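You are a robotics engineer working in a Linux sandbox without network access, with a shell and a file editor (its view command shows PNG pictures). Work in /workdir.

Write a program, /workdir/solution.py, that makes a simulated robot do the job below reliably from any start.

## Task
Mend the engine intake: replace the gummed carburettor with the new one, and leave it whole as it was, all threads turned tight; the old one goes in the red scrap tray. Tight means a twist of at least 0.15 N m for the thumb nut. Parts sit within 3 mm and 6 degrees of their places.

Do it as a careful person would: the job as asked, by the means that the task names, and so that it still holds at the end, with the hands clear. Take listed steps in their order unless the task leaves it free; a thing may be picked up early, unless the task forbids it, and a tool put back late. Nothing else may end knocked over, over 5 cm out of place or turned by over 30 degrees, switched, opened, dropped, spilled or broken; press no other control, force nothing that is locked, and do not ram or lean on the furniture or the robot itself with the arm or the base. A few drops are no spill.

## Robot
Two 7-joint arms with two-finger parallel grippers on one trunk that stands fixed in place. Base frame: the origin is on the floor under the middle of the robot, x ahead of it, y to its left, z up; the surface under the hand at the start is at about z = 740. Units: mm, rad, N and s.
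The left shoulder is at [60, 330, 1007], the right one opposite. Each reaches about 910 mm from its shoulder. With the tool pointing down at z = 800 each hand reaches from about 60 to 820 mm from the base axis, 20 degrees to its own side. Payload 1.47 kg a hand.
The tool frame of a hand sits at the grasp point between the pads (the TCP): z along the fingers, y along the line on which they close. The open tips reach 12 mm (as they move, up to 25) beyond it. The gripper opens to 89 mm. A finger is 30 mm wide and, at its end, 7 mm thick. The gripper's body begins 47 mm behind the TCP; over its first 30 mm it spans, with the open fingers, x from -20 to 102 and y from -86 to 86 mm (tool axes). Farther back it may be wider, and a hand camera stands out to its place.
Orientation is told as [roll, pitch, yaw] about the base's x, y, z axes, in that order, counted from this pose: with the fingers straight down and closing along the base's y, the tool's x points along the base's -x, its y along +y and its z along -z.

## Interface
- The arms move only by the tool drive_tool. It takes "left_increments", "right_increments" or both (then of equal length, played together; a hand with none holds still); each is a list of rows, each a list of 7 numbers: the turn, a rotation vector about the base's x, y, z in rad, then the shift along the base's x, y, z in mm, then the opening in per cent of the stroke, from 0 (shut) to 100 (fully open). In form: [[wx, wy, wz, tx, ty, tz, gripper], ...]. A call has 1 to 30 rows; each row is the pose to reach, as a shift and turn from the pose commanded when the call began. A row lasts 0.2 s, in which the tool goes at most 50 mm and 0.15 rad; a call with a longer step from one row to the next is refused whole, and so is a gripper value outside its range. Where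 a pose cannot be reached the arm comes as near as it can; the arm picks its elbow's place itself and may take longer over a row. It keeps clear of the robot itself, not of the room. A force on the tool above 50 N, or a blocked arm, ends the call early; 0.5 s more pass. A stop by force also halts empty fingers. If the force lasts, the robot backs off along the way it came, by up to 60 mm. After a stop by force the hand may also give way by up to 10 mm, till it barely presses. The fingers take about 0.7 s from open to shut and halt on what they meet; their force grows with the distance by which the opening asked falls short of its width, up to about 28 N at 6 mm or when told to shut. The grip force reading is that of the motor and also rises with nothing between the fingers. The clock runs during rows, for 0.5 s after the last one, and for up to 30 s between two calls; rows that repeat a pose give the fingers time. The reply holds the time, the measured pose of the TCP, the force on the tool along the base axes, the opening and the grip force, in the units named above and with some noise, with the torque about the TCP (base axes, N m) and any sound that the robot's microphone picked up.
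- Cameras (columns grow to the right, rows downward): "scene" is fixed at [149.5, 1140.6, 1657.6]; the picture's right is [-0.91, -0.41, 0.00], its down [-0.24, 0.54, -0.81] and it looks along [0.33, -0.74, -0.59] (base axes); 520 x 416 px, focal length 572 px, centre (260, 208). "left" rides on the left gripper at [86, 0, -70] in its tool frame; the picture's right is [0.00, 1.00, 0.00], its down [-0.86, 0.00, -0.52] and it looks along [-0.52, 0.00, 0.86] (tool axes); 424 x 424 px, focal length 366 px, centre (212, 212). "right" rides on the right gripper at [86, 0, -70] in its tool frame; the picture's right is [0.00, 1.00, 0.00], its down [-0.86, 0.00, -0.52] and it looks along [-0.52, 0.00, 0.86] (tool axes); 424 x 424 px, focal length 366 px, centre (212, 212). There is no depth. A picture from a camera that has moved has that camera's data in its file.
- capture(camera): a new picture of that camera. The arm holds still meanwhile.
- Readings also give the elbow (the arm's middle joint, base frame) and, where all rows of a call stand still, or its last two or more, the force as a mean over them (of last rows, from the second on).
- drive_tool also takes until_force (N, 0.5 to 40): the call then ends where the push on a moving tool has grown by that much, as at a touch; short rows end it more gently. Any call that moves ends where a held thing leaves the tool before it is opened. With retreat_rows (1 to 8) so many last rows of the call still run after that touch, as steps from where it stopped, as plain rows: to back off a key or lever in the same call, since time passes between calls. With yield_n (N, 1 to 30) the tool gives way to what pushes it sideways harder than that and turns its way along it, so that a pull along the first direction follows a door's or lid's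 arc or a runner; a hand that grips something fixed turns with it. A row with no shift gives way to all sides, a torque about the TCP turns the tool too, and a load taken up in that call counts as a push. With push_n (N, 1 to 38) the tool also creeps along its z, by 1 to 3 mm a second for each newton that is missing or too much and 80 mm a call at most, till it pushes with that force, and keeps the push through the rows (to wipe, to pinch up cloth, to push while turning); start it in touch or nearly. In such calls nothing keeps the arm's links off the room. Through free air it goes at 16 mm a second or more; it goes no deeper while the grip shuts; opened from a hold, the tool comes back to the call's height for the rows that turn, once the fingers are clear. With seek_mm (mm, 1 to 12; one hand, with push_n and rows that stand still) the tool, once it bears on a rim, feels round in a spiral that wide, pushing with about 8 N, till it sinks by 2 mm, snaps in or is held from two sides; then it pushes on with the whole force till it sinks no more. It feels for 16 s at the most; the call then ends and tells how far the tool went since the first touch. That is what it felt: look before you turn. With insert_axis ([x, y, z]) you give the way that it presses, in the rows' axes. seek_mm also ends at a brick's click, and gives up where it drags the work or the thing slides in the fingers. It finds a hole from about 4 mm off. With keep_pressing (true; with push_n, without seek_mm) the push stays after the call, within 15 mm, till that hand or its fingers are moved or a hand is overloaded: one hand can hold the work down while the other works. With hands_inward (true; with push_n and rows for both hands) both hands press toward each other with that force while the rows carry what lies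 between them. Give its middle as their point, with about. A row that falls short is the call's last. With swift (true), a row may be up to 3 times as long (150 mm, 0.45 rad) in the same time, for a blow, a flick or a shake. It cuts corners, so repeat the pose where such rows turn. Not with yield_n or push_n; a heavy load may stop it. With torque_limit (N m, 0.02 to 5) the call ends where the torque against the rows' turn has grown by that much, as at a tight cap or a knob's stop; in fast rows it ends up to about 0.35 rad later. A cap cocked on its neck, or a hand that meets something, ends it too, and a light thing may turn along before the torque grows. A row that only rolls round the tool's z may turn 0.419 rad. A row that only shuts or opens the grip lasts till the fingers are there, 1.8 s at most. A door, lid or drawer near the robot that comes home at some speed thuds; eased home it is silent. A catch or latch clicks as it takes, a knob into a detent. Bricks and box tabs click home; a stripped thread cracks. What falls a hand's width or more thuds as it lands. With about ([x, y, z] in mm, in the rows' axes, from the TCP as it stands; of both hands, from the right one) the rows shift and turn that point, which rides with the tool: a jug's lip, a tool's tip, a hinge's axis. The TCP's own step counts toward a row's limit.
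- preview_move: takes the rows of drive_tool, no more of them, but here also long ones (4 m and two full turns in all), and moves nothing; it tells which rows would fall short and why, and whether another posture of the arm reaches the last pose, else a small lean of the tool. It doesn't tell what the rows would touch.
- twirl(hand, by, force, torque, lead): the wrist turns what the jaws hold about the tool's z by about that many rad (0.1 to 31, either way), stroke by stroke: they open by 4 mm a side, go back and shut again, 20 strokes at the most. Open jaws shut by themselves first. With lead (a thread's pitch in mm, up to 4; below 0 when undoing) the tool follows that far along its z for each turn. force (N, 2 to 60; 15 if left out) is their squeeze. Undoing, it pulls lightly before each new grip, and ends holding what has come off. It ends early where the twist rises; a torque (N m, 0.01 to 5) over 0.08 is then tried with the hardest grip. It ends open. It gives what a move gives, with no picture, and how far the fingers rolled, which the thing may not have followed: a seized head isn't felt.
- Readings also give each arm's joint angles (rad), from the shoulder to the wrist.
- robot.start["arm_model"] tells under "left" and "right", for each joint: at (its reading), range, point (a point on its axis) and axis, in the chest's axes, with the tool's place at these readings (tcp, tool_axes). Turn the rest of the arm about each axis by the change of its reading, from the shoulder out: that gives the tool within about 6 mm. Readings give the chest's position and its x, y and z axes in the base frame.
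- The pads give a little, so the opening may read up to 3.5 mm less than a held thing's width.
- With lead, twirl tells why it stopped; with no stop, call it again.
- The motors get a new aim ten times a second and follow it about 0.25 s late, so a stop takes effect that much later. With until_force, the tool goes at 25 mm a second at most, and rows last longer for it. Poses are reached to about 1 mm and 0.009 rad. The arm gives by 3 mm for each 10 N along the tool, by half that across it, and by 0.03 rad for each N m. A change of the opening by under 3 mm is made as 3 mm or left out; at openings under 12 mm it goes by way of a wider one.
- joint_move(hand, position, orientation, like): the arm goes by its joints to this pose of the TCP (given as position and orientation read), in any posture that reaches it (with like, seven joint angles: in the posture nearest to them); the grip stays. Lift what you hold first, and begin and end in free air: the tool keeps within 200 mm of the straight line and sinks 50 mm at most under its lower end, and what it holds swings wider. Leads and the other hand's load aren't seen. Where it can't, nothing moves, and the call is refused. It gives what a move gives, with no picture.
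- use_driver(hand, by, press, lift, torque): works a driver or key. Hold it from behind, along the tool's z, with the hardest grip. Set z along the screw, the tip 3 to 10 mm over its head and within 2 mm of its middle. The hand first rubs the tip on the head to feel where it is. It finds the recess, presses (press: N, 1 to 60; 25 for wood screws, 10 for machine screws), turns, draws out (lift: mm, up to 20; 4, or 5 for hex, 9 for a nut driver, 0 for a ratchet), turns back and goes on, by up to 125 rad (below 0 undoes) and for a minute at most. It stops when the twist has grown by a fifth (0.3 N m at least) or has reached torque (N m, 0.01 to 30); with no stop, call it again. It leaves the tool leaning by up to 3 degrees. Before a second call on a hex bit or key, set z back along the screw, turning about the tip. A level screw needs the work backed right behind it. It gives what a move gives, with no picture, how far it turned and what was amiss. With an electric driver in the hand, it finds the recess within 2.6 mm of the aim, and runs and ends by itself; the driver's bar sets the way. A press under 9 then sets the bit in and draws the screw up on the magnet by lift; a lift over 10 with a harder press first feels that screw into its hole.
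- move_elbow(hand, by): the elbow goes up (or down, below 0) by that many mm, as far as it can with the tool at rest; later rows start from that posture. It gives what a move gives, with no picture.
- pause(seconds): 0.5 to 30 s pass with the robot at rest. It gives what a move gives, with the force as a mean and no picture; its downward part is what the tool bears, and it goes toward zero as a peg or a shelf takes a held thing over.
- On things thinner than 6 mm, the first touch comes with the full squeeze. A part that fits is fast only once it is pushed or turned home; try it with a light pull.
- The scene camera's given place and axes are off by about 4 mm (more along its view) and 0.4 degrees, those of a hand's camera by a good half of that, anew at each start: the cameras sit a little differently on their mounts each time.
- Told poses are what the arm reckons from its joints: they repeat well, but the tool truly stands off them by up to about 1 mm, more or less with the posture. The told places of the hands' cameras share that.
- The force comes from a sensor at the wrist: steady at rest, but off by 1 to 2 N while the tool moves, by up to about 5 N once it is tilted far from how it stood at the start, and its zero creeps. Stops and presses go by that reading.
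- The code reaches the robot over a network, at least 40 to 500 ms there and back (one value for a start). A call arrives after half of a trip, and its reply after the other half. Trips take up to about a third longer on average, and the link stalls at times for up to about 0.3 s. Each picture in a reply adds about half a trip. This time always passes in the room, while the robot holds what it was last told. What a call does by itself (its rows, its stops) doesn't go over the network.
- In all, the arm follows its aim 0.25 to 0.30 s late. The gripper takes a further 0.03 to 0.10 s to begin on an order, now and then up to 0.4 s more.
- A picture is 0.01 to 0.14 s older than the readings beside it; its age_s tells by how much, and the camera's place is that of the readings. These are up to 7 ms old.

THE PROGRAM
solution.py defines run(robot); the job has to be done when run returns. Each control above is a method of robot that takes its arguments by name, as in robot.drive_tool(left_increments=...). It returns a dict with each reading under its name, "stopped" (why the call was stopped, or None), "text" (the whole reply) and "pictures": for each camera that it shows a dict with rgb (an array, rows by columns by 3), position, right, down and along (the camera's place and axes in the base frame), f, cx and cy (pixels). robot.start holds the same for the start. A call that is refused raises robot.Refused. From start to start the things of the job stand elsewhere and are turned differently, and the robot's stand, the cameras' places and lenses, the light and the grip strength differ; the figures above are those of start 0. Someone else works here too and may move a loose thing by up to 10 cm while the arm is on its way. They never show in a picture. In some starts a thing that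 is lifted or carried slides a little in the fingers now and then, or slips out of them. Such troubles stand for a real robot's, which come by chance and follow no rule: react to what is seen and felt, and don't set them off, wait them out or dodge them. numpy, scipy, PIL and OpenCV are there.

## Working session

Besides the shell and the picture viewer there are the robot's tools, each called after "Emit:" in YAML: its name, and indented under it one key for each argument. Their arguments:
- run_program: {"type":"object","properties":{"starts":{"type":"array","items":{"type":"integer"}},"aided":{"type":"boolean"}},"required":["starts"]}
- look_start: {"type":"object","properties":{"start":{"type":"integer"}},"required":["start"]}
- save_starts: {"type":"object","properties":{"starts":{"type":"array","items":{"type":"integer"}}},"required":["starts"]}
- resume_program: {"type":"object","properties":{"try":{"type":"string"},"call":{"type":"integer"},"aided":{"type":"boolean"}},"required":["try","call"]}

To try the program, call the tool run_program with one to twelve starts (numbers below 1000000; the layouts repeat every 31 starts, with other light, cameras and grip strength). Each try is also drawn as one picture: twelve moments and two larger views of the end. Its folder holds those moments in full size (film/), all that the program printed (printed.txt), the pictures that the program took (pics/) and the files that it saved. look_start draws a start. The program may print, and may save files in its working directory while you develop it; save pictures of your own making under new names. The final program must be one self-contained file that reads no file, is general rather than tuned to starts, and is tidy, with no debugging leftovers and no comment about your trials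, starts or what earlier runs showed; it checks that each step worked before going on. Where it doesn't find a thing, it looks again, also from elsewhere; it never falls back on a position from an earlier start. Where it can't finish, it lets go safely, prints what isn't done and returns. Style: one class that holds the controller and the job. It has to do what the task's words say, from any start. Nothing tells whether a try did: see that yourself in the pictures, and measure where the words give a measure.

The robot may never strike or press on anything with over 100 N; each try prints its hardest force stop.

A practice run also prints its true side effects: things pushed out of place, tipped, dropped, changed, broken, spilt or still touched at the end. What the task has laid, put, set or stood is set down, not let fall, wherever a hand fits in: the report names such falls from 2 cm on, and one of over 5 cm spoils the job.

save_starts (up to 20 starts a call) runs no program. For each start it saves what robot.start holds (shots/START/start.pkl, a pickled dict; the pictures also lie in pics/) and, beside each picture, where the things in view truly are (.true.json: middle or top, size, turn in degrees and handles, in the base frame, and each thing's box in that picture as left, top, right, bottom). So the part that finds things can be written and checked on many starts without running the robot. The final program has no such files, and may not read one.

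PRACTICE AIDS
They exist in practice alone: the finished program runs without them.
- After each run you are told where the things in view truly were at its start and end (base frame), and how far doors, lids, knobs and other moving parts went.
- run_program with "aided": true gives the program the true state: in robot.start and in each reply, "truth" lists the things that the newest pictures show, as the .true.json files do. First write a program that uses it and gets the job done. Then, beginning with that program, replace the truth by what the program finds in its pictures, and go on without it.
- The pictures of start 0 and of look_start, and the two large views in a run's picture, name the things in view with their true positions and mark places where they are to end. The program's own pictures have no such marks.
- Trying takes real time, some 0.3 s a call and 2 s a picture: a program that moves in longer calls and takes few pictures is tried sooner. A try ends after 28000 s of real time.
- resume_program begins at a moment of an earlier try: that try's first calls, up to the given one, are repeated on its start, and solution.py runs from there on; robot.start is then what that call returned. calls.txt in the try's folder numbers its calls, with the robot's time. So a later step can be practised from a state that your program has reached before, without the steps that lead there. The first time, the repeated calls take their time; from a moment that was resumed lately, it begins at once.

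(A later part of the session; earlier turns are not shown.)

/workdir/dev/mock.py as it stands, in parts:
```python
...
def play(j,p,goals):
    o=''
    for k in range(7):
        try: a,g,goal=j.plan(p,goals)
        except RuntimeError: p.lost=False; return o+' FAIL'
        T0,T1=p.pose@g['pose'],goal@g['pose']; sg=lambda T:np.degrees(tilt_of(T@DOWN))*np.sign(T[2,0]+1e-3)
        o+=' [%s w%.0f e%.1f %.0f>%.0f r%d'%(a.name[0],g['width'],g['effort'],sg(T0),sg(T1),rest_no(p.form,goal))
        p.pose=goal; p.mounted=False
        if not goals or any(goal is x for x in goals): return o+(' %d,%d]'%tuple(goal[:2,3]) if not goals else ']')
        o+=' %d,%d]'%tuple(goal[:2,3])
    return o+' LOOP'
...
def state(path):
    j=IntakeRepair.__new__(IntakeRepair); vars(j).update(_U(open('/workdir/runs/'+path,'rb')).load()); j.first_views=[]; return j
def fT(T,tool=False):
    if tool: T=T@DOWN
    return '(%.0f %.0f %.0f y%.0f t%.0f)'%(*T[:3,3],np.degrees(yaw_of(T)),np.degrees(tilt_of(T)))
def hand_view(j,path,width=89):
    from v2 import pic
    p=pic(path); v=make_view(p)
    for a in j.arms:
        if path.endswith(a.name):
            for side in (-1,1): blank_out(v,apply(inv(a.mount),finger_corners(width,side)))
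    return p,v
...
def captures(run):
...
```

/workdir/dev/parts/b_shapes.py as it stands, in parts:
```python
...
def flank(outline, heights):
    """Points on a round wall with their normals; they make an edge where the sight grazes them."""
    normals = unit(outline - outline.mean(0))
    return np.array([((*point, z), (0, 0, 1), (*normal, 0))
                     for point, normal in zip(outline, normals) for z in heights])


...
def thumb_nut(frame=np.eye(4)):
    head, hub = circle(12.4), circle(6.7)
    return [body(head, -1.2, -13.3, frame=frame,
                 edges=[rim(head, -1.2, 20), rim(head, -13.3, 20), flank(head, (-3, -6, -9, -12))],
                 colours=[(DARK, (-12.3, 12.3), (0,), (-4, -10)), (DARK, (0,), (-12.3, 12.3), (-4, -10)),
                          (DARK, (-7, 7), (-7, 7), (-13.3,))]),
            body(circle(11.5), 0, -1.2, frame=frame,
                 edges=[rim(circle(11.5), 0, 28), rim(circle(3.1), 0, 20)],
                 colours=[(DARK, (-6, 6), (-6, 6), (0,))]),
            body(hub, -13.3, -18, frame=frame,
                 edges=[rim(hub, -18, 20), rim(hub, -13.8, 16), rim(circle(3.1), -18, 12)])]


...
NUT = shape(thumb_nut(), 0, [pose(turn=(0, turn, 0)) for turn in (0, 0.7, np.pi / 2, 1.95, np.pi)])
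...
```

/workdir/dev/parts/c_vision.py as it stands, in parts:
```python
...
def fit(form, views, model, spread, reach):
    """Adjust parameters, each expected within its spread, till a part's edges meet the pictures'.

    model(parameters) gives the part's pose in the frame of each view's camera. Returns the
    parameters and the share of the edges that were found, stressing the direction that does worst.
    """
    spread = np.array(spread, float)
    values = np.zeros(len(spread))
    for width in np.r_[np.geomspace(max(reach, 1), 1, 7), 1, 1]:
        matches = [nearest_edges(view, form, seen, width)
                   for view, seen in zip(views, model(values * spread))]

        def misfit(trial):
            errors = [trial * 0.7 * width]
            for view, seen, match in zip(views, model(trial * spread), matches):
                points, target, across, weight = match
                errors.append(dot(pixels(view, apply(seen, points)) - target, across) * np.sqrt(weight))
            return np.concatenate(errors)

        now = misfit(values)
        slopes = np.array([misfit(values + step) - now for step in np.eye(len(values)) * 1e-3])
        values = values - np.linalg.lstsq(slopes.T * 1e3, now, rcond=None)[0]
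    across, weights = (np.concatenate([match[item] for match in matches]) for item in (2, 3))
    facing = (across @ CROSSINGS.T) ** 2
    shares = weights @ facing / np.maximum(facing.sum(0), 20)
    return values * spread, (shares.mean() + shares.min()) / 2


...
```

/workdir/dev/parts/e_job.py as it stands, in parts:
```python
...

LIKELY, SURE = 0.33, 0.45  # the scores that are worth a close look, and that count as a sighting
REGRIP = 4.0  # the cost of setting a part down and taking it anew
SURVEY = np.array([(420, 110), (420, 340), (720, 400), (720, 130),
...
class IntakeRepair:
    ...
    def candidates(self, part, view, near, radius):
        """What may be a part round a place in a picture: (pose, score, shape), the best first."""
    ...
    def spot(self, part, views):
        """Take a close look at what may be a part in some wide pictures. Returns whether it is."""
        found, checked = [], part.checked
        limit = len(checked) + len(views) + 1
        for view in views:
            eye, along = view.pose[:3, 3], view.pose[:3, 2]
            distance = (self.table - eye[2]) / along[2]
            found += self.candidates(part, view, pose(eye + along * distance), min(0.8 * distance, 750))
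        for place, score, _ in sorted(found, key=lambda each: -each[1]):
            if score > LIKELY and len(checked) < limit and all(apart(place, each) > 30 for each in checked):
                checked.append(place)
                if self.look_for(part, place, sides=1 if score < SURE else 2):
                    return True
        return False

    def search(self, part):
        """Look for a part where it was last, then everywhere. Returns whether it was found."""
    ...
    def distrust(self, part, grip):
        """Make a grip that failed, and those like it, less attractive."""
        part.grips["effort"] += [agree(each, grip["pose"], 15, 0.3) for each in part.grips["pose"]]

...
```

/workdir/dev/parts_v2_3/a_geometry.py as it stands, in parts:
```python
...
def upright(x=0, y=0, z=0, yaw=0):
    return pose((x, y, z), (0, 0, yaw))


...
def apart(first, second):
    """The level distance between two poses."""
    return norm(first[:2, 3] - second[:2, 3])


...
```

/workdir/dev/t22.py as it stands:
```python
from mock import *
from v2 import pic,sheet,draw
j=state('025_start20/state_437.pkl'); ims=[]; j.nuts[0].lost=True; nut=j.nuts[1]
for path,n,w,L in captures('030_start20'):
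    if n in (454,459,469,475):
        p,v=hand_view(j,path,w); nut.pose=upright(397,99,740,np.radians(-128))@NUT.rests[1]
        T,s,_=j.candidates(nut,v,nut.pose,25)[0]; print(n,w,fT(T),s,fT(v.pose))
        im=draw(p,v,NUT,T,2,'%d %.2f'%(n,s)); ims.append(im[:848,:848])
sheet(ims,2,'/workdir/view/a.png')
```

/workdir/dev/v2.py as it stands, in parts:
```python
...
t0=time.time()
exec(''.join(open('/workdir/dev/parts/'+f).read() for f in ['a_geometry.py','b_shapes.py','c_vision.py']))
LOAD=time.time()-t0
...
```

View /workdir/view/a.png

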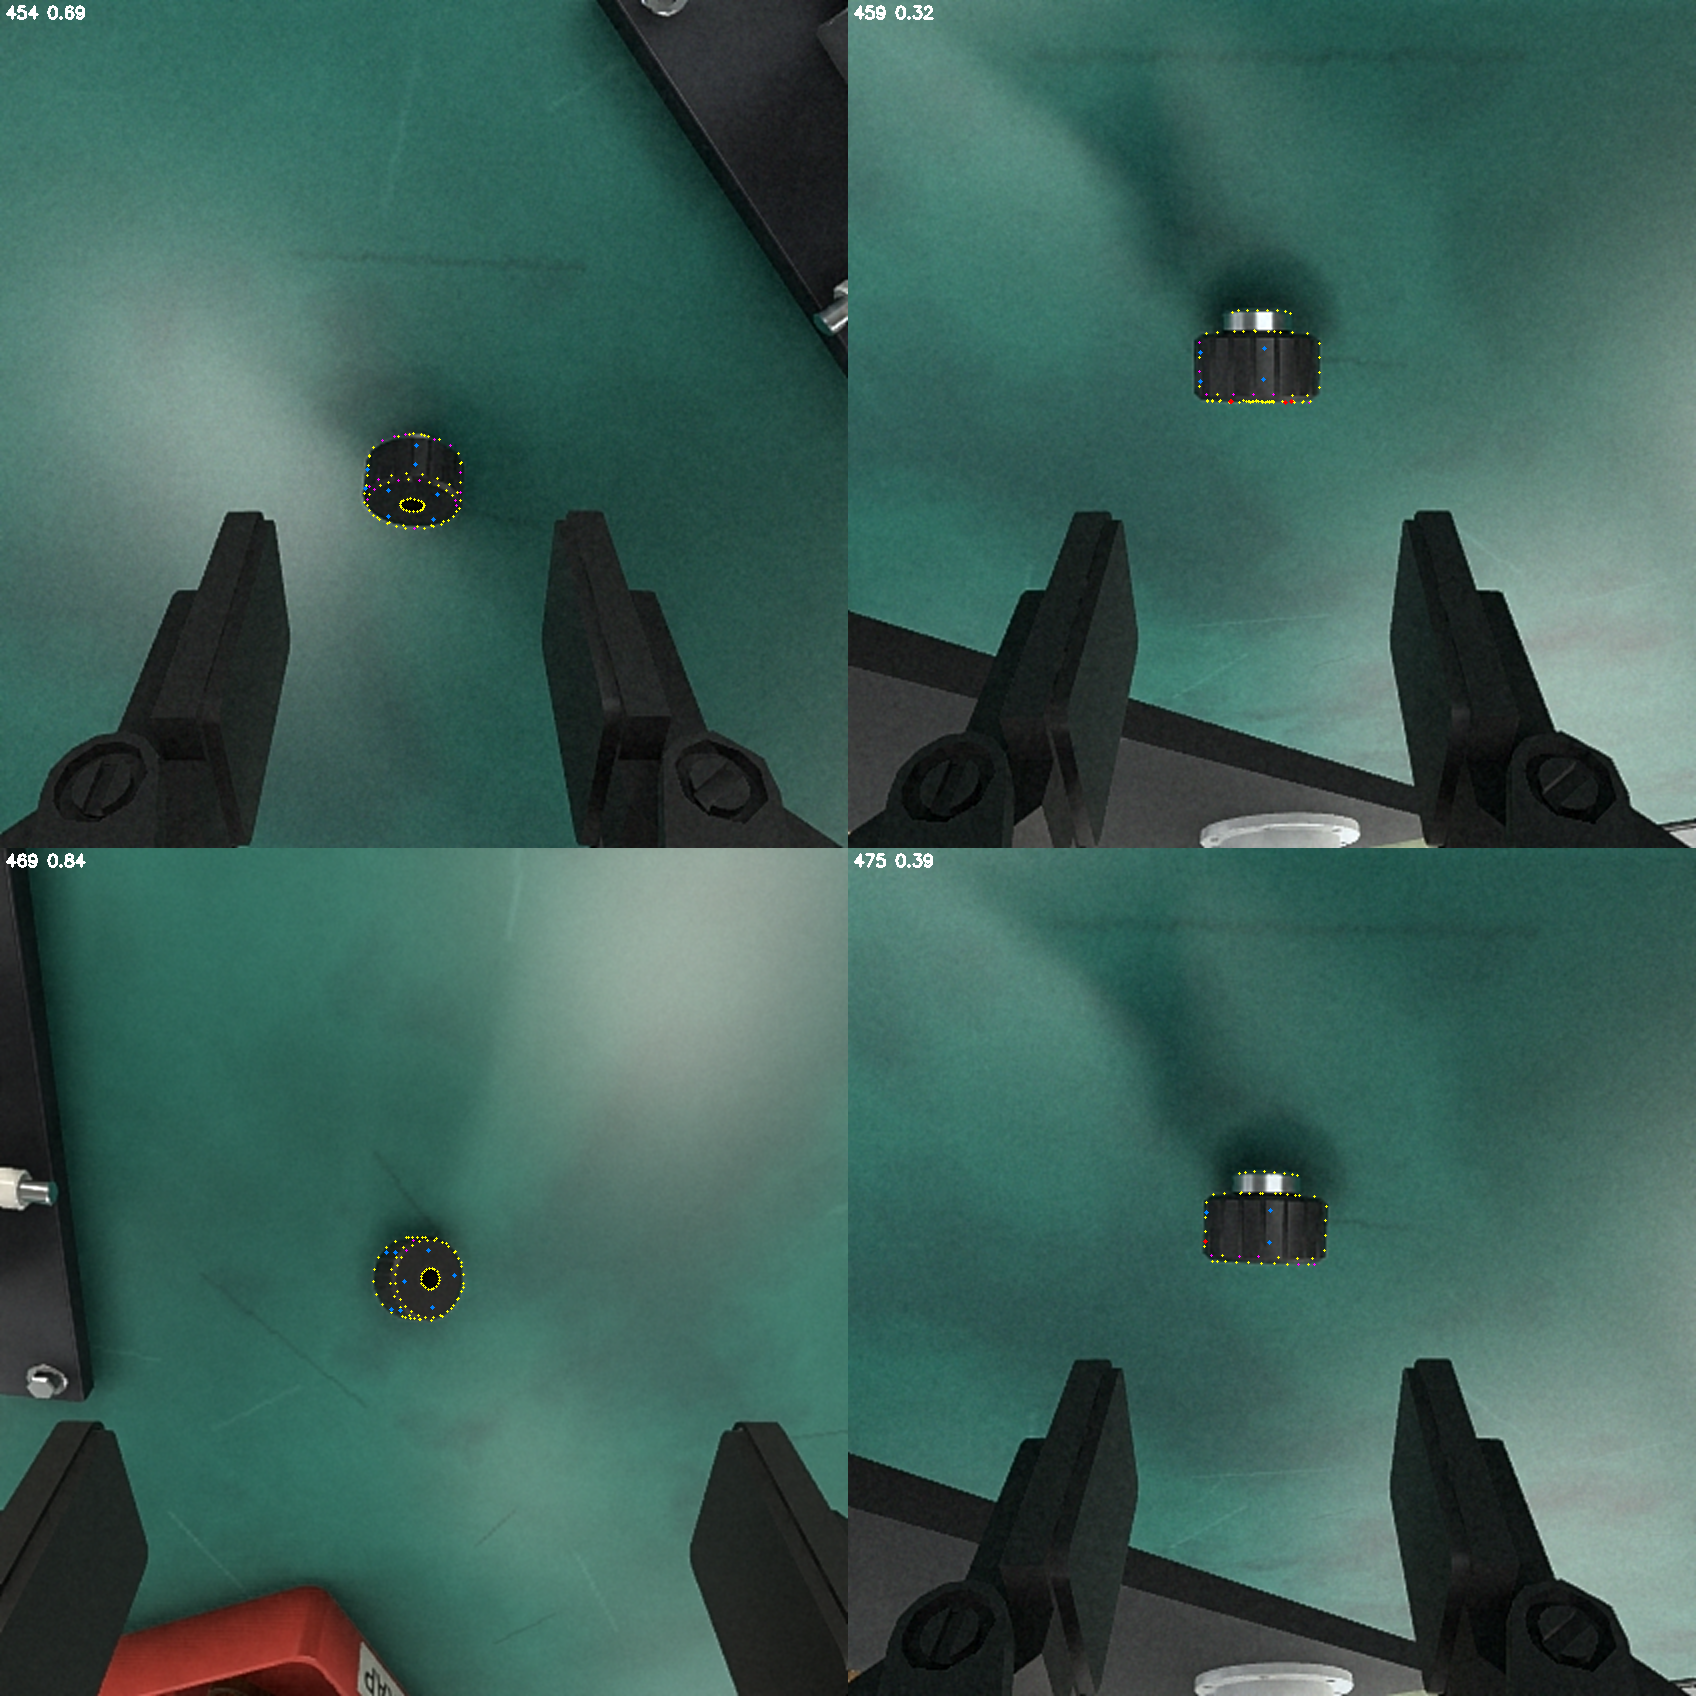

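```bash
cd /workdir/dev && python3 - <<'E'
def sub(f,a,b):
    s=open('parts/'+f).read(); assert s.count(a)==1,(f,a,s.count(a)); open('parts/'+f,'w').write(s.replace(a,b))
sub('c_vision.py','''    shares = weights @ facing / np.maximum(facing.sum(0), 20)
    return values * spread, (shares.mean() + shares.min()) / 2
''','''    shares = weights @ facing / np.maximum(facing.sum(0), 5)
    return values * spread, (shares.mean() + shares.min()) / 2 * min(len(weights) / 40, 1)
''')
sub('b_shapes.py','flank(head, (-3, -6, -9, -12))','flank(head, np.linspace(-3, -12, 6))')
sub('e_job.py','''            if score > LIKELY and len(checked) < limit and all(apart(place, each) > 30 for each in checked):
''','''            needed = STRIKING if any(apart(place, each) < 30 for each in checked) else LIKELY
            if score > needed and len(checked) < limit:
''')
sub('e_job.py','''LIKELY, SURE = 0.33, 0.45  # the scores that are worth a close look, and that count as a sighting
''','''LIKELY, STRIKING = 0.33, 0.62  # the scores that are worth a first close look, and a second one
SURE = 0.45  # the score that counts as a sighting
''')
sub('e_job.py','''            except RuntimeError:
                self.distrust(part, grip)
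                raise
''','''            except RuntimeError:
                self.distrust(part, grip)
                raise
            if part.lost:
                self.distrust(part, grip)
''')
E
python3 t22.py; cat > t29.py <<'E'
from mock import *
j=state('025_start20/state_437.pkl'); j.nuts[0].lost=True; nut=j.nuts[1]; nut.pose=upright(397,99,740,np.radians(-128))@NUT.rests[1]; k=0
for path,n,w,L in captures('030_start20'):
    near=None
    if any('> sight' in l for l in L) and n<700:
        m=re.search(r'> sight .* view \((\S+) (\S+) (\S+) .*\) (\d+)',''.join(L)); p,v=hand_view(j,path,w)
        c=j.candidates(nut,v,upright(*map(float,m.groups()[:3])),int(m[4]))
        if c: print(n,fT(c[0][0]),'%.2f'%c[0][1],end=' | ')
E
python3 t29.py
```

```text
454 44.8 (397 101 757 y-132 t40) 0.6834911036016708 (433 143 936 y-37 t169)
459 44.8 (396 100 758 y-132 t40) 0.39598899182646163 (468 190 857 y-34 t129)
469 88.9 (399 102 759 y-130 t40) 0.8352222924937627 (416 -10 943 y-173 t149)
475 44.8 (398 101 759 y-133 t40) 0.6149278054463199 (469 193 856 y-36 t129)
442 (388 -8 759 y0 t0) 0.82 | 454 (397 101 757 y-131 t40) 0.69 | 459 (396 100 758 y-132 t40) 0.40 | 469 (399 102 759 y-130 t40) 0.84 | 475 (398 101 759 y-133 t40) 0.62 | 487 (880 776 758 y-11 t0) 0.24 | 502 (619 -11 751 y-90 t112) 0.40 | 507 (509 4 757 y-180 t112) 0.42 | 516 (521 172 758 y89 t112) 0.47 | 521 (538 173 758 y91 t90) 0.43 | 531 (707 -1 739 y153 t180) 0.40 | 536 (700 -21 741 y-3 t180) 0.26 | 552 (766 -199 757 y-5 t0) 0.36 | 557 (745 -241 750 y-173 t112) 0.37 | 562 (986 -186 758 y-13 t0) 0.10 | 567 (970 -116 740 y176 t180) 0.07 | 582 (258 -590 751 y91 t112) 0.37 | 591 (899 -297 740 y137 t180) 0.40 | 602 (738 -5 741 y180 t180) 0.38 | 607 (741 -26 759 y-6 t0) 0.38 | 621 (620 0 759 y174 t90) 0.44 | 626 (630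 158 752 y0 t112) 0.53 | 639 (399 102 759 y-130 t40) 0.81 | 645 (396 100 758 y-132 t40) 0.48 | 657 (886 786 758 y92 t40) 0.34 | 662 (409 359 762 y-65 t40) 0.11 | 677 (508 4 757 y-180 t112) 0.44 | 686 (521 172 757 y89 t112) 0.49 | 691 (523 173 758 y91 t90) 0.44 | 
```

```bash
cd /workdir; ls; ls dev dev/parts; wc -l dev/parts/*.py; cat dev/build.py
```

```text
dev
pics
runs
shots
solution.py
start0
view
dev:
brief.sh
build.py
core.py
grid.py
hook.py
last_good.py
lib.py
mock.py
mont.py
parts
parts_v1
parts_v2_0
parts_v2_1
parts_v2_2
parts_v2_3
summ.py
t1.py
t10.py
t11.py
t12.py
t13.py
t14.py
t15.py
t16.py
t17.py
t18.py
t19.py
t2.py
t20.py
t21.py
t22.py
t23.py
t24.py
t25.py
t26.py
t27.py
t28.py
t29.py
t3.py
t4.py
t5.py
t6.py
t7.py
t8.py
t9.py
v2.py
vlib.py
watchdog.sh
x1.py
x10.py
x11.py
x12.py
x13.py
x14.py
x15.py
x2.py
x3.py
x4.py
x5.py
x6.py
x7.py
x8.py
x9.py
xlib.py

dev/parts:
a_geometry.py
b_shapes.py
c_vision.py
d_arms.py
e_job.py
   95 dev/parts/a_geometry.py
  154 dev/parts/b_shapes.py
  233 dev/parts/c_vision.py
  213 dev/parts/d_arms.py
  855 dev/parts/e_job.py
 1550 total
import sys,glob
src=''.join(open(f).read() for f in sorted(glob.glob('/workdir/dev/parts/*.py')))
for extra in sys.argv[1:]: src+=open(extra).read()
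open('/workdir/solution.py','w').write(src)
compile(src,'solution.py','exec'); print(len(src.split('\n')),'lines')
```

```bash
cd /workdir; cat dev/parts/a_geometry.py dev/parts/b_shapes.py
```

```text
"""Replace the gummed carburettor of an engine intake with the new one.

Lengths are in mm and angles in rad; a pose is a 4 x 4 matrix. The frame of a part lies in the
middle of its top face, with x along the line of the studs, y to the back and z up. The pieces
of the air cleaner all share the frame of its cover.
"""
from contextlib import suppress
from itertools import chain, islice, product
from types import SimpleNamespace

import cv2
import numpy as np
from numpy.linalg import inv, norm
from scipy.ndimage import maximum_filter1d
from scipy.spatial import ConvexHull
from scipy.spatial.transform import Rotation

# ------------------------------------------------------------------------------------ geometry

DOWN = np.diag([-1.0, 1.0, -1.0, 1.0])  # the tool at yaw 0 with its fingers straight down


def pose(shift=(0, 0, 0), turn=(0, 0, 0)):
    matrix = np.eye(4)
    matrix[:3, :3] = cv2.Rodrigues(np.array(turn, float))[0]
    matrix[:3, 3] = shift
    return matrix


def upright(x=0, y=0, z=0, yaw=0):
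    return pose((x, y, z), (0, 0, yaw))


def apply(matrix, points):
    """Points moved by a pose, or by each of a stack of poses."""
    shift = matrix[:3, 3] if matrix.ndim == 2 else matrix[:, None, :3, 3]
    return np.asarray(points, float) @ np.swapaxes(matrix[..., :3, :3], -1, -2) + shift


def dot(first, second):
    return (first * second).sum(-1)


def unit(vectors):
    return vectors / (norm(vectors, axis=-1, keepdims=True) + 1e-12)


def turn_of(matrix):
    return Rotation.from_matrix(matrix[:3, :3]).as_rotvec()


def way_between(start, goal):
    """The turn and the shift, in the base frame, that lead from one pose to another."""
    return np.r_[turn_of(goal @ inv(start)), goal[:3, 3] - start[:3, 3]]


def moved(start, way):
    goal = pose(turn=way[:3]) @ start
    goal[:3, 3] = start[:3, 3] + way[3:]
    return goal


def steps_between(start, goal, length, angle):
    """Evenly spaced poses that lead from one pose to another in steps of at most that size."""
    way = way_between(start, goal)
    count = int(max(norm(way[:3]) / angle, norm(way[3:]) / length)) + 1
    return [moved(start, way * row / count) for row in range(1, count + 1)]


def yaw_of(matrix):
    return np.arctan2(matrix[1, 0] - matrix[0, 1], matrix[0, 0] + matrix[1, 1])


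def tilt_of(matrix):
    return np.arccos(np.clip(matrix[..., 2, 2], -1, 1))


def wrap(angle):
    return (angle + np.pi) % (2 * np.pi) - np.pi


def raised(matrix, by):
    return upright(z=by) @ matrix


def apart(first, second):
    """The level distance between two poses."""
    return norm(first[:2, 3] - second[:2, 3])


def agree(first, second, distance, angle):
    way = way_between(first, second)
    return norm(way[3:]) < distance and norm(way[:3]) < angle


# -------------------------------------------------------------------------------------- shapes

RED, TEAL, GREY, DARK, BROWN, GREEN, YELLOW = range(7)
STUDS = (-27.0, 27.0)
SIGHT_STEP = np.pi / 12  # between the directions from which a shape's visible points are listed


def circle(radius, x=0.0, y=0.0, corners=24):
    angles = np.arange(corners) * 2 * np.pi / corners
    return np.c_[x + radius * np.cos(angles), y + radius * np.sin(angles)]


def hull(*outlines):
    return cv2.convexHull(np.vstack(outlines).astype(np.float32))[:, 0].astype(float)


def oval(radius):
    return hull(*(circle(radius, x, corners=12) for x in STUDS))


def oblong(xs, ys):
    return hull(list(product(xs, ys)))


def rim(outline, z, count):
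    """Points along a sharp, level edge. Each has a place, a direction and no normal."""
    closed = np.vstack([outline, outline[:1]])
    sides = np.diff(closed, axis=0)
    length = np.r_[0, np.cumsum(norm(sides, axis=1))]
    along = (np.arange(count) + 0.5) * length[-1] / count
    side = np.searchsorted(length, along) - 1
    points = np.zeros((count, 3, 3))
    points[:, 1, :2] = unit(sides[side])
    points[:, 0, :2] = closed[side] + points[:, 1, :2] * (along - length[side])[:, None]
    points[:, 0, 2] = z
    return points


def flank(outline, heights):
    """Points on a round wall with their normals; they make an edge where the sight grazes them."""
    normals = unit(outline - outline.mean(0))
    return np.array([((*point, z), (0, 0, 1), (*normal, 0))
                     for point, normal in zip(outline, normals) for z in heights])


def body(outline, top, bottom, edges=(), colours=(), frame=np.eye(4)):
    """A convex prism with its edge points and its coloured spots, given as (colour, xs, ys, zs)."""
    edges = np.concatenate([np.zeros((0, 3, 3)), *edges]) @ frame[:3, :3].T
    edges[:, 0] += frame[:3, 3]
    spots = [(*apply(frame, place), colour) for colour, *axes in colours for place in product(*axes)]
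    corners = apply(frame, [(*point, z) for point in outline for z in (top, bottom)])
    return SimpleNamespace(corners=corners, edges=edges, spots=np.reshape(spots, (-1, 4)))


def shown(form, eye):
    """Which of a shape's edge points, and then of its spots, are seen from a point in its frame."""
    points = np.vstack([form.edges[:, 0], form.spots[:, :3]])
    rays = unit(eye - points)
    seen = np.ones(len(points), bool)
    sideways = norm(np.cross(rays[:len(form.edges)], form.edges[:, 1]), axis=1)
    facing = dot(rays[:len(form.edges)], form.edges[:, 2]) / (sideways + 1e-9)
    seen[:len(form.edges)] = (sideways > 0.3) & (facing > -0.05) & (facing < 0.22)
    for planes in form.solids:
        rate = rays[seen] @ planes[:, :3].T + 1e-9
        distance = -(points[seen] @ planes[:, :3].T + planes[:, 3]) / rate
        enter = np.where(rate < 0, distance, 0).max(1)
        seen[seen] = np.where(rate > 0, distance, np.inf).min(1) - enter < 2
    return seen


def shape(bodies, period, turns=(np.eye(4),)):
    """What a part looks like, with its period of symmetry and the turns in which it can rest."""
    corners = np.vstack([each.corners for each in bodies])
    form = SimpleNamespace(
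        edges=np.concatenate([each.edges for each in bodies]),
        spots=np.vstack([each.spots for each in bodies]),
        solids=[np.unique(ConvexHull(each.corners).equations.round(4), axis=0) for each in bodies],
        corners=corners, box=np.array([corners.min(0), corners.max(0)]), period=period,
        rests=[raised(turn, -apply(turn, corners)[:, 2].min()) for turn in turns])
    form.shown = np.array([[shown(form, apply(upright(yaw=around) @ pose(turn=(0, down, 0)), (0, 0, 300)))
                            for around in np.arange(24) * SIGHT_STEP]
                           for down in np.arange(13) * SIGHT_STEP])
    return form


def thumb_nut(frame=np.eye(4)):
    head, hub = circle(12.4), circle(6.7)
    return [body(head, -1.2, -13.3, frame=frame,
                 edges=[rim(head, -1.2, 20), rim(head, -13.3, 20), flank(head, np.linspace(-3, -12, 6))],
                 colours=[(DARK, (-12.3, 12.3), (0,), (-4, -10)), (DARK, (0,), (-12.3, 12.3), (-4, -10)),
                          (DARK, (-7, 7), (-7, 7), (-13.3,))]),
            body(circle(11.5), 0, -1.2, frame=frame,
                 edges=[rim(circle(11.5), 0, 28), rim(circle(3.1), 0, 20)],
                 colours=[(DARK, (-6, 6), (-6, 6), (0,))]),
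            body(hub, -13.3, -18, frame=frame,
                 edges=[rim(hub, -18, 20), rim(hub, -13.8, 16), rim(circle(3.1), -18, 12)])]


def patch(xs, ys, z, colour, frame):
    """A small, flat and coloured rectangle."""
    spots = [np.linspace(*span, count)[1:-1] for span, count in ((xs, 6), (ys, 4))]
    return body(oblong(xs, ys), z, z - 0.5, [rim(oblong(xs, ys), z, 28)], [(colour, *spots, (z,))], frame)


def carburettor(metal, brass, label, label_end):
    flange = hull(circle(18), *(circle(9, x, corners=12) for x in STUDS))
    flanges = [body(flange, 0, -6.5, frame=frame,
                    edges=[rim(flange, 0, 72), rim(flange, -6.5, 48), rim(circle(8.9), -0.8, 28),
                           *(rim(circle(3.4, x), -0.8, 14) for x in STUDS)],
                    colours=[(metal, (-17, 17), (-5, 5), (0,)), (metal, (0,), (-13.5, 13.5), (0,)),
                             (metal, (-17, 17), (-13, 13), (-3.2,))])
               for frame in (np.eye(4), pose((0, 0, -50), (np.pi, 0, 0)))]
    tubes = [body(circle(6.5, x), -6.5, -43.5, [flank(circle(6.5, x), np.linspace(-10, -40, 6))])
             for x in STUDS]
    front, back = (pose((0, 0, -25), (side * np.pi / 2, 0, 0)) for side in (1, -1))
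    bowl = body(circle(19.3), 40.5, 22, [flank(circle(19.3), (24, 28, 32, 36, 40))],
                [(brass, (-6, -2, 2, 6), (-18.8,), (28, 35))], front)
    face = body(circle(16.5), 42.7, 40.5, [rim(circle(16.5), 42.5, 32)], frame=front)
    return shape([*flanges, *tubes, bowl, face, body(circle(14), -6.5, -43.5),
                  patch((-12.5, 12.5), (6.5, 14.5), 43, label, front),
                  patch((-label_end, label_end), (-37.3, -26.3), -5, label, np.eye(4)),
                  patch((-3, 15.5), (2.5, 10.5), 25, DARK, back)], 2 * np.pi,
                 [np.eye(4), DOWN, *(pose(turn=(np.pi / 2, 0, 0)) @ upright(yaw=turn)
                                     for turn in (0, -1.19, 1.19, -2.63, 2.63))])


def ring(outer, inner, top, colour):
    """A piece of the air cleaner that stands on the filter base and has an oval wall."""
    middle = (outer + inner) / 2
    return body(oval(outer), top, -39,
                [rim(oval(outer), top, 72), rim(oval(inner), top, 56), rim(oval(outer), -39, 48)],
                [(colour, (-20, 0, 20), (-middle, middle), (top,)),
                 (colour, (-27 - middle, 27 + middle), (0,), (top,))])


COVER = body(oval(29.7), 0, -39, [rim(oval(29.7), 0, 112), rim(oval(29.7), -39.2, 64),
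                                  *(rim(circle(3.5, x), -0.3, 16) for x in STUDS)],
             [(RED, (-40, -15, 15, 40), (-19, 19), (0,))])
FOAM, ELEMENT, COLLAR = ring(26.5, 21.5, -6, YELLOW), ring(21, 14, -3, BROWN), ring(13.5, 11, -27, DARK)
PLATE = body(oval(29.7), -39, -44, [rim(oval(29.7), z, 72) for z in (-39, -44)],
             [(DARK, (-20, 0, 20), (-24, -17.5, 17.5, 24), (-39,)), (DARK, (-51, 51), (0,), (-39,))])
TRAY_OUTLINE = hull(*(circle(10, x, y) for x in (-65, 65) for y in (-50, 50)))

# A nut rests upright, leaning, on its rim or upside down. Set down at 1.95 rad, it settles on its rim.
NUT = shape(thumb_nut(), 0, [pose(turn=(0, turn, 0)) for turn in (0, 0.7, np.pi / 2, 1.95, np.pi)])
CLEANER = shape([COVER, body(oval(29.7), -39, -44)], np.pi)
STACKS = [shape([PLATE, *rings], np.pi) for rings in ([COLLAR], [ELEMENT], [ELEMENT, FOAM])]
INTAKE = shape([COVER, *thumb_nut(upright(STUDS[0], 0, 18)), *thumb_nut(upright(STUDS[1], 0, 18))], np.pi)
OLD_CARBURETTOR = carburettor(BROWN, BROWN, RED, 15.8)
NEW_CARBURETTOR = carburettor(GREY, YELLOW, GREEN, 11.5)
TRAY = shape([body(TRAY_OUTLINE, 0, -35, [rim(TRAY_OUTLINE, 0, 96), rim(TRAY_OUTLINE, -35, 48)],
                   [(RED, (-60, -30, 30, 60), (-45, 0, 45), (0,))])], np.pi)
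```

```bash
cd /workdir; cat dev/parts/c_vision.py
```

```text
# -------------------------------------------------------------------------------------- vision

WAYS = 8  # edge directions told apart
CROSSINGS = circle(1, corners=2 * WAYS)[:WAYS]
NEAR, FAR, WIDE = 180, 1000, 800  # the bounds of the area in which things are looked for


def make_view(picture):
    """A picture with its camera, its colour classes and the strength and direction of its edges."""
    rgb = picture["rgb"].astype(np.float32)
    red, green, blue = cv2.GaussianBlur(rgb, (0, 0), 0.8).transpose(2, 0, 1)
    total = red + green + blue + 30
    warm, yellow = (red - green) / total, (green - blue) / total
    grey = (abs(warm) < 0.06) & (abs(yellow) < 0.045)
    colours = np.array([(warm > 0.07) & (yellow < 0.45 * warm),
                        (warm < -0.025) & (yellow > 0) & (yellow < 0.035 - 0.4 * warm),
                        grey & (total > 240),
                        (abs(red - green) < 14 + 0.02 * total) & (abs(yellow) < 0.045) & (total < 420),
                        (warm > 0.01) & (yellow > 0.03) & (yellow > 0.45 * warm),
                        (warm < -0.02) & (yellow > 0.02 - 0.3 * warm) & (blue > red),
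                        (yellow > 0.08) & (abs(warm) < 0.5 * yellow)], np.float32)
    for lettered in (RED, GREEN):
        colours[lettered] = cv2.morphologyEx(colours[lettered], cv2.MORPH_CLOSE, np.ones((7, 7)))
    tone = cv2.GaussianBlur(np.log(rgb + 40), (0, 0), 0.8)
    dx, dy = (cv2.Scharr(tone, -1, *order) / 32 for order in ((1, 0), (0, 1)))
    camera = np.eye(4)
    axes = np.array([picture[name] for name in ("right", "down", "along")]).T
    camera[:3, :3] = Rotation.from_matrix(axes).as_matrix()
    camera[:3, 3] = picture["position"]
    return SimpleNamespace(pose=camera, f=picture["f"], colours=colours,
                           usable=np.pad(np.ones_like(total[2:-2, 2:-2], np.uint8), 2),
                           centre=np.array([picture["cx"], picture["cy"]]) - 0.5,
                           slope=np.dstack([(dx * dx).sum(2), (dx * dy).sum(2), (dy * dy).sum(2)]))


def pixels(view, points):
    """Where points, given in the camera's frame, show in the picture."""
    return points[..., :2] / np.maximum(points[..., 2:], 1) * view.f + view.centre


def blank_out(view, corners):
    """Leave out what a convex thing covers. Its corners are given in the camera's frame."""
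    cv2.fillConvexPoly(view.usable, hull(pixels(view, corners)).round().astype(np.int32), 0)


def row_and_column(view, at):
    return tuple(np.clip(at[..., 1 - axis] + 0.5, 0, size - 1).astype(int)
                 for axis, size in enumerate(view.usable.shape))


def in_picture(view, at):
    return view.usable[row_and_column(view, at)] > 0


def read_layers(view, layers, layer, at, outside):
    row, column = row_and_column(view, at)
    return np.where(view.usable[row, column], layers[layer, row, column], outside)


def contrast(slope, across):
    """The contrast of an edge that is crossed in the given direction; 1 is just a clear one."""
    xx, xy, yy = np.moveaxis(slope, -1, 0)
    x, y = across[..., 0], across[..., 1]
    square = np.maximum(xx * x * x + 2 * xy * x * y + yy * y * y, 0)
    return np.sqrt(square * (square / np.maximum(xx + yy, square + 1e-9)) ** 3) / 0.04


def saturated(value):
    return value ** 2 / (1 + value ** 2)


def project_edges(view, edges, turn, shift):
    """The pixels of edge points and the directions in which the edges are crossed there."""
    place, way, _ = np.moveaxis(edges @ turn.T, 1, 0)
    place = place + shift[..., None, :]
    at = pixels(view, place)
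    return at, unit(pixels(view, place + 0.1 * way) - at)[..., ::-1] * (1, -1)


def colour_match(view, form, turn, shift, visible):
    """The share of a part's visible spots that have their colour."""
    at = pixels(view, form.spots[:, :3] @ turn.T + shift[..., None, :])
    match = read_layers(view, view.colours, form.spots[:, 3].astype(int), at, 0.5)
    return dot(match, visible) / np.maximum(visible.sum(-1), 1)


def nearest_edges(view, form, seen, reach):
    """For a part at a pose in the camera's frame: the picture's edge next to each of its own."""
    edges = form.edges[shown(form, inv(seen)[:3, 3])[:len(form.edges)]]
    at, across = project_edges(view, edges, seen[:3, :3], seen[:3, 3])
    inside = in_picture(view, at)
    steps = np.arange(-2.5 * reach - 0.5, 2.5 * reach + 0.6, 0.5)
    line = (at[:, None] + across[:, None] * steps[:, None]).astype(np.float32)
    sharp = contrast(cv2.remap(view.slope, line, None, cv2.INTER_CUBIC), across[:, None])
    before, here, after = sharp[:, :-2], sharp[:, 1:-1], sharp[:, 2:]
    offset = steps[1:-1] + 0.25 * (after - before) / np.maximum(2 * here - before - after, 1e-6)
    peak = (here >= before) & (here > after)
    weight = peak * saturated(here / reach ** 0.5) * np.exp(-0.5 * np.minimum((offset / reach) ** 2, 50))
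    best = np.arange(len(at)), weight.argmax(1)
    target = at + across * (offset * peak)[best][:, None]
    return edges[inside, 0], target[inside], across[inside], weight[best][inside]


def fit(form, views, model, spread, reach):
    """Adjust parameters, each expected within its spread, till a part's edges meet the pictures'.

    model(parameters) gives the part's pose in the frame of each view's camera. Returns the
    parameters and the share of the edges that were found, stressing the direction that does worst.
    """
    spread = np.array(spread, float)
    values = np.zeros(len(spread))
    for width in np.r_[np.geomspace(max(reach, 1), 1, 7), 1, 1]:
        matches = [nearest_edges(view, form, seen, width)
                   for view, seen in zip(views, model(values * spread))]

        def misfit(trial):
            errors = [trial * 0.7 * width]
            for view, seen, match in zip(views, model(trial * spread), matches):
                points, target, across, weight = match
                errors.append(dot(pixels(view, apply(seen, points)) - target, across) * np.sqrt(weight))
            return np.concatenate(errors)

        now = misfit(values)
        slopes = np.array([misfit(values + step) - now for step in np.eye(len(values)) * 1e-3])
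        values = values - np.linalg.lstsq(slopes.T * 1e3, now, rcond=None)[0]
    across, weights = (np.concatenate([match[item] for match in matches]) for item in (2, 3))
    facing = (across @ CROSSINGS.T) ** 2
    shares = weights @ facing / np.maximum(facing.sum(0), 5)
    return values * spread, (shares.mean() + shares.min()) / 2 * min(len(weights) / 40, 1)


def refine(view, form, guess, spread, reach):
    """A part's pose near a guess, and a score from 0 to 1 for its edges and colours.

    The spread tells how far it may be off: three turns and three shifts in the base frame.
    """
    to_camera = inv(view.pose)
    way, edges = fit(form, [view], lambda values: [to_camera @ moved(guess, values)], spread, reach)
    seen = to_camera @ moved(guess, way)
    visible = shown(form, inv(seen)[:3, 3])[len(form.edges):]
    colours = colour_match(view, form, seen[:3, :3], seen[:3, 3], visible)
    return moved(guess, way), edges * (0.4 + 0.6 * colours)


def sight_lines(turn, shifts):
    """For a part at some places in the camera's frame: the index into its list of visible points."""
    x, y, z = (-shifts @ turn).T
    return (np.round(np.arctan2(np.hypot(x, y), z) / SIGHT_STEP).astype(int),
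            np.round(np.arctan2(y, x) / SIGHT_STEP).astype(int))


def recognise(view, form, poses, offsets, step, spread):
    """Try some poses of a part, each shifted by all offsets. Returns the best few with their scores."""
    to_camera, count = inv(view.pose), len(form.edges)
    offsets = offsets @ to_camera[:3, :3].T
    trials = [(seen[:3, :3], offsets + seen[:3, 3]) for seen in to_camera @ np.array(poses)]
    colour = np.array([colour_match(view, form, *trial, form.shown[..., count:][sight_lines(*trial)])
                       * in_picture(view, pixels(view, trial[1])) for trial in trials])
    likely = colour >= np.clip(colour.max(initial=0) - 0.35, 0.3, 0.5)
    if not likely.any():
        return []
    slack = max(step * view.f / np.median(trials[0][1][likely.any(0), 2]), 2)
    layers = np.array([cv2.dilate(saturated(contrast(view.slope, across)).astype(np.float32),
                                  np.ones((int(slack / 1.5) * 2 + 1,) * 2)) for across in CROSSINGS])
    layers -= 0.6 * layers.mean(0)
    score = np.full(colour.shape, -1.0)
    for index, (turn, shifts) in enumerate(trials):
        chosen = np.flatnonzero(likely[index])
        visible = form.shown[..., :count:2][sight_lines(turn, shifts[chosen])]
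        at, across = project_edges(view, form.edges[::2][visible.any(0)], turn, shifts[chosen])
        way = np.round(np.arctan2(across[..., 1], across[..., 0]) * WAYS / np.pi).astype(int) % WAYS
        edges = dot(read_layers(view, layers, way, at, 0.15), visible[:, visible.any(0)])
        score[index, chosen] = edges / np.maximum(visible.sum(1), 1) + 0.4 * colour[index, chosen]
    found = []
    while len(found) < 8 and score.max() > 0:
        index, place = np.unravel_index(score.argmax(), score.shape)
        seen = np.eye(4)
        seen[:3, :3], seen[:3, 3] = trials[index][0], trials[index][1][place]
        found.append(refine(view, form, view.pose @ seen, spread, slack))
        similar = [np.trace(turn.T @ seen[:3, :3]) > 2.75 for turn, _ in trials]
        score[np.ix_(similar, norm(offsets - offsets[place], axis=1) < 2.5 * step)] = -1
    return found


def stands_alone(view, seen, radius):
    """Whether places in the camera's frame are mostly ringed by the table, the tray or the cover."""
    at = pixels(view, seen[:, None] + np.c_[circle(radius, corners=12), np.zeros(12)])
    return sum(read_layers(view, view.colours, colour, at, 0.25) for colour in (TEAL, RED)).mean(1) > 0.55


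def find_resting(view, form, rests, middle, radius, taken=(), play=1.0, alone=False):
    """Look for a part in any of some resting poses round a point, but off the taken points."""
    size, level = form.box[1, 0], apply(rests[0], form.box.mean(0))[2]
    grain = norm(view.pose[:3, 3] - (*middle, level)) / view.f
    step = max(1.2 + 0.07 * size, 2 * grain)
    steps = np.arange(-radius, radius + 1, step)
    offsets = np.array(np.meshgrid(steps + middle[0], steps + middle[1], 0.0)).reshape(3, -1).T
    offsets = offsets[(offsets[:, 0] > NEAR) & (offsets[:, 0] < FAR) & (abs(offsets[:, 1]) < WIDE)]
    for point in taken:
        offsets = offsets[norm(offsets[:, :2] - point, axis=1) > 18]
    seen = apply(inv(view.pose), offsets + (0, 0, level))
    table = view.colours[TEAL].astype(np.uint8)
    depths = np.array([cv2.distanceTransform(mask, cv2.DIST_L2, 3) for mask in (table, 1 - table)])
    inside, outside = (read_layers(view, depths, layer, pixels(view, seen), np.inf) * seen[:, 2] / view.f
                       for layer in (0, 1))
    possible = (seen[:, 2] > 20) & (inside < 0.5 * size) & (outside < size + max(200 - radius, 40))
    if alone:
        possible[possible] = stands_alone(view, seen[possible], 1.6 * size)
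    poses = []
    for rest in rests:
        period = form.period if abs(rest[2, 2]) > 0.99 else 2 * np.pi
        poses += [upright(yaw=yaw) @ rest for yaw in np.arange(0, max(period - 0.01, 0.01), np.pi / 18)]
    return recognise(view, form, poses, offsets[possible], step, (1e-6, 1e-6, 0.3, 20, 20, play))


def best_of(candidates):
    return max(candidates, key=lambda candidate: candidate[1], default=(None, 0.0))


def find_held(view, form, tool, expected):
    """Look for a part between the pads, where it may have slid and swung from its expected pose."""
    spread = (0.1, 0.1, 0.1, 5, 5, 5)
    found = refine(view, form, expected, spread, 3)
    if norm((inv(expected) @ found[0])[2, :2]) < 0.04:
        found = refine(view, form, expected, (1e-6, 1e-6, 0.1, 5, 5, 2), 3)
    if found[1] > 0.65:
        return found
    slides = list(product(np.arange(-12, 13, 1.5), (-1.5, 0, 1.5), np.arange(-6, 16, 1.5)))
    swings = [expected @ pose(turn=tool[:3, 1] @ expected[:3, :3] * swing)
              for swing in np.arange(-10, 11) * 0.05]
    return best_of([found, *recognise(view, form, swings, slides @ tool[:3, :3].T, 1.2, spread)])
```

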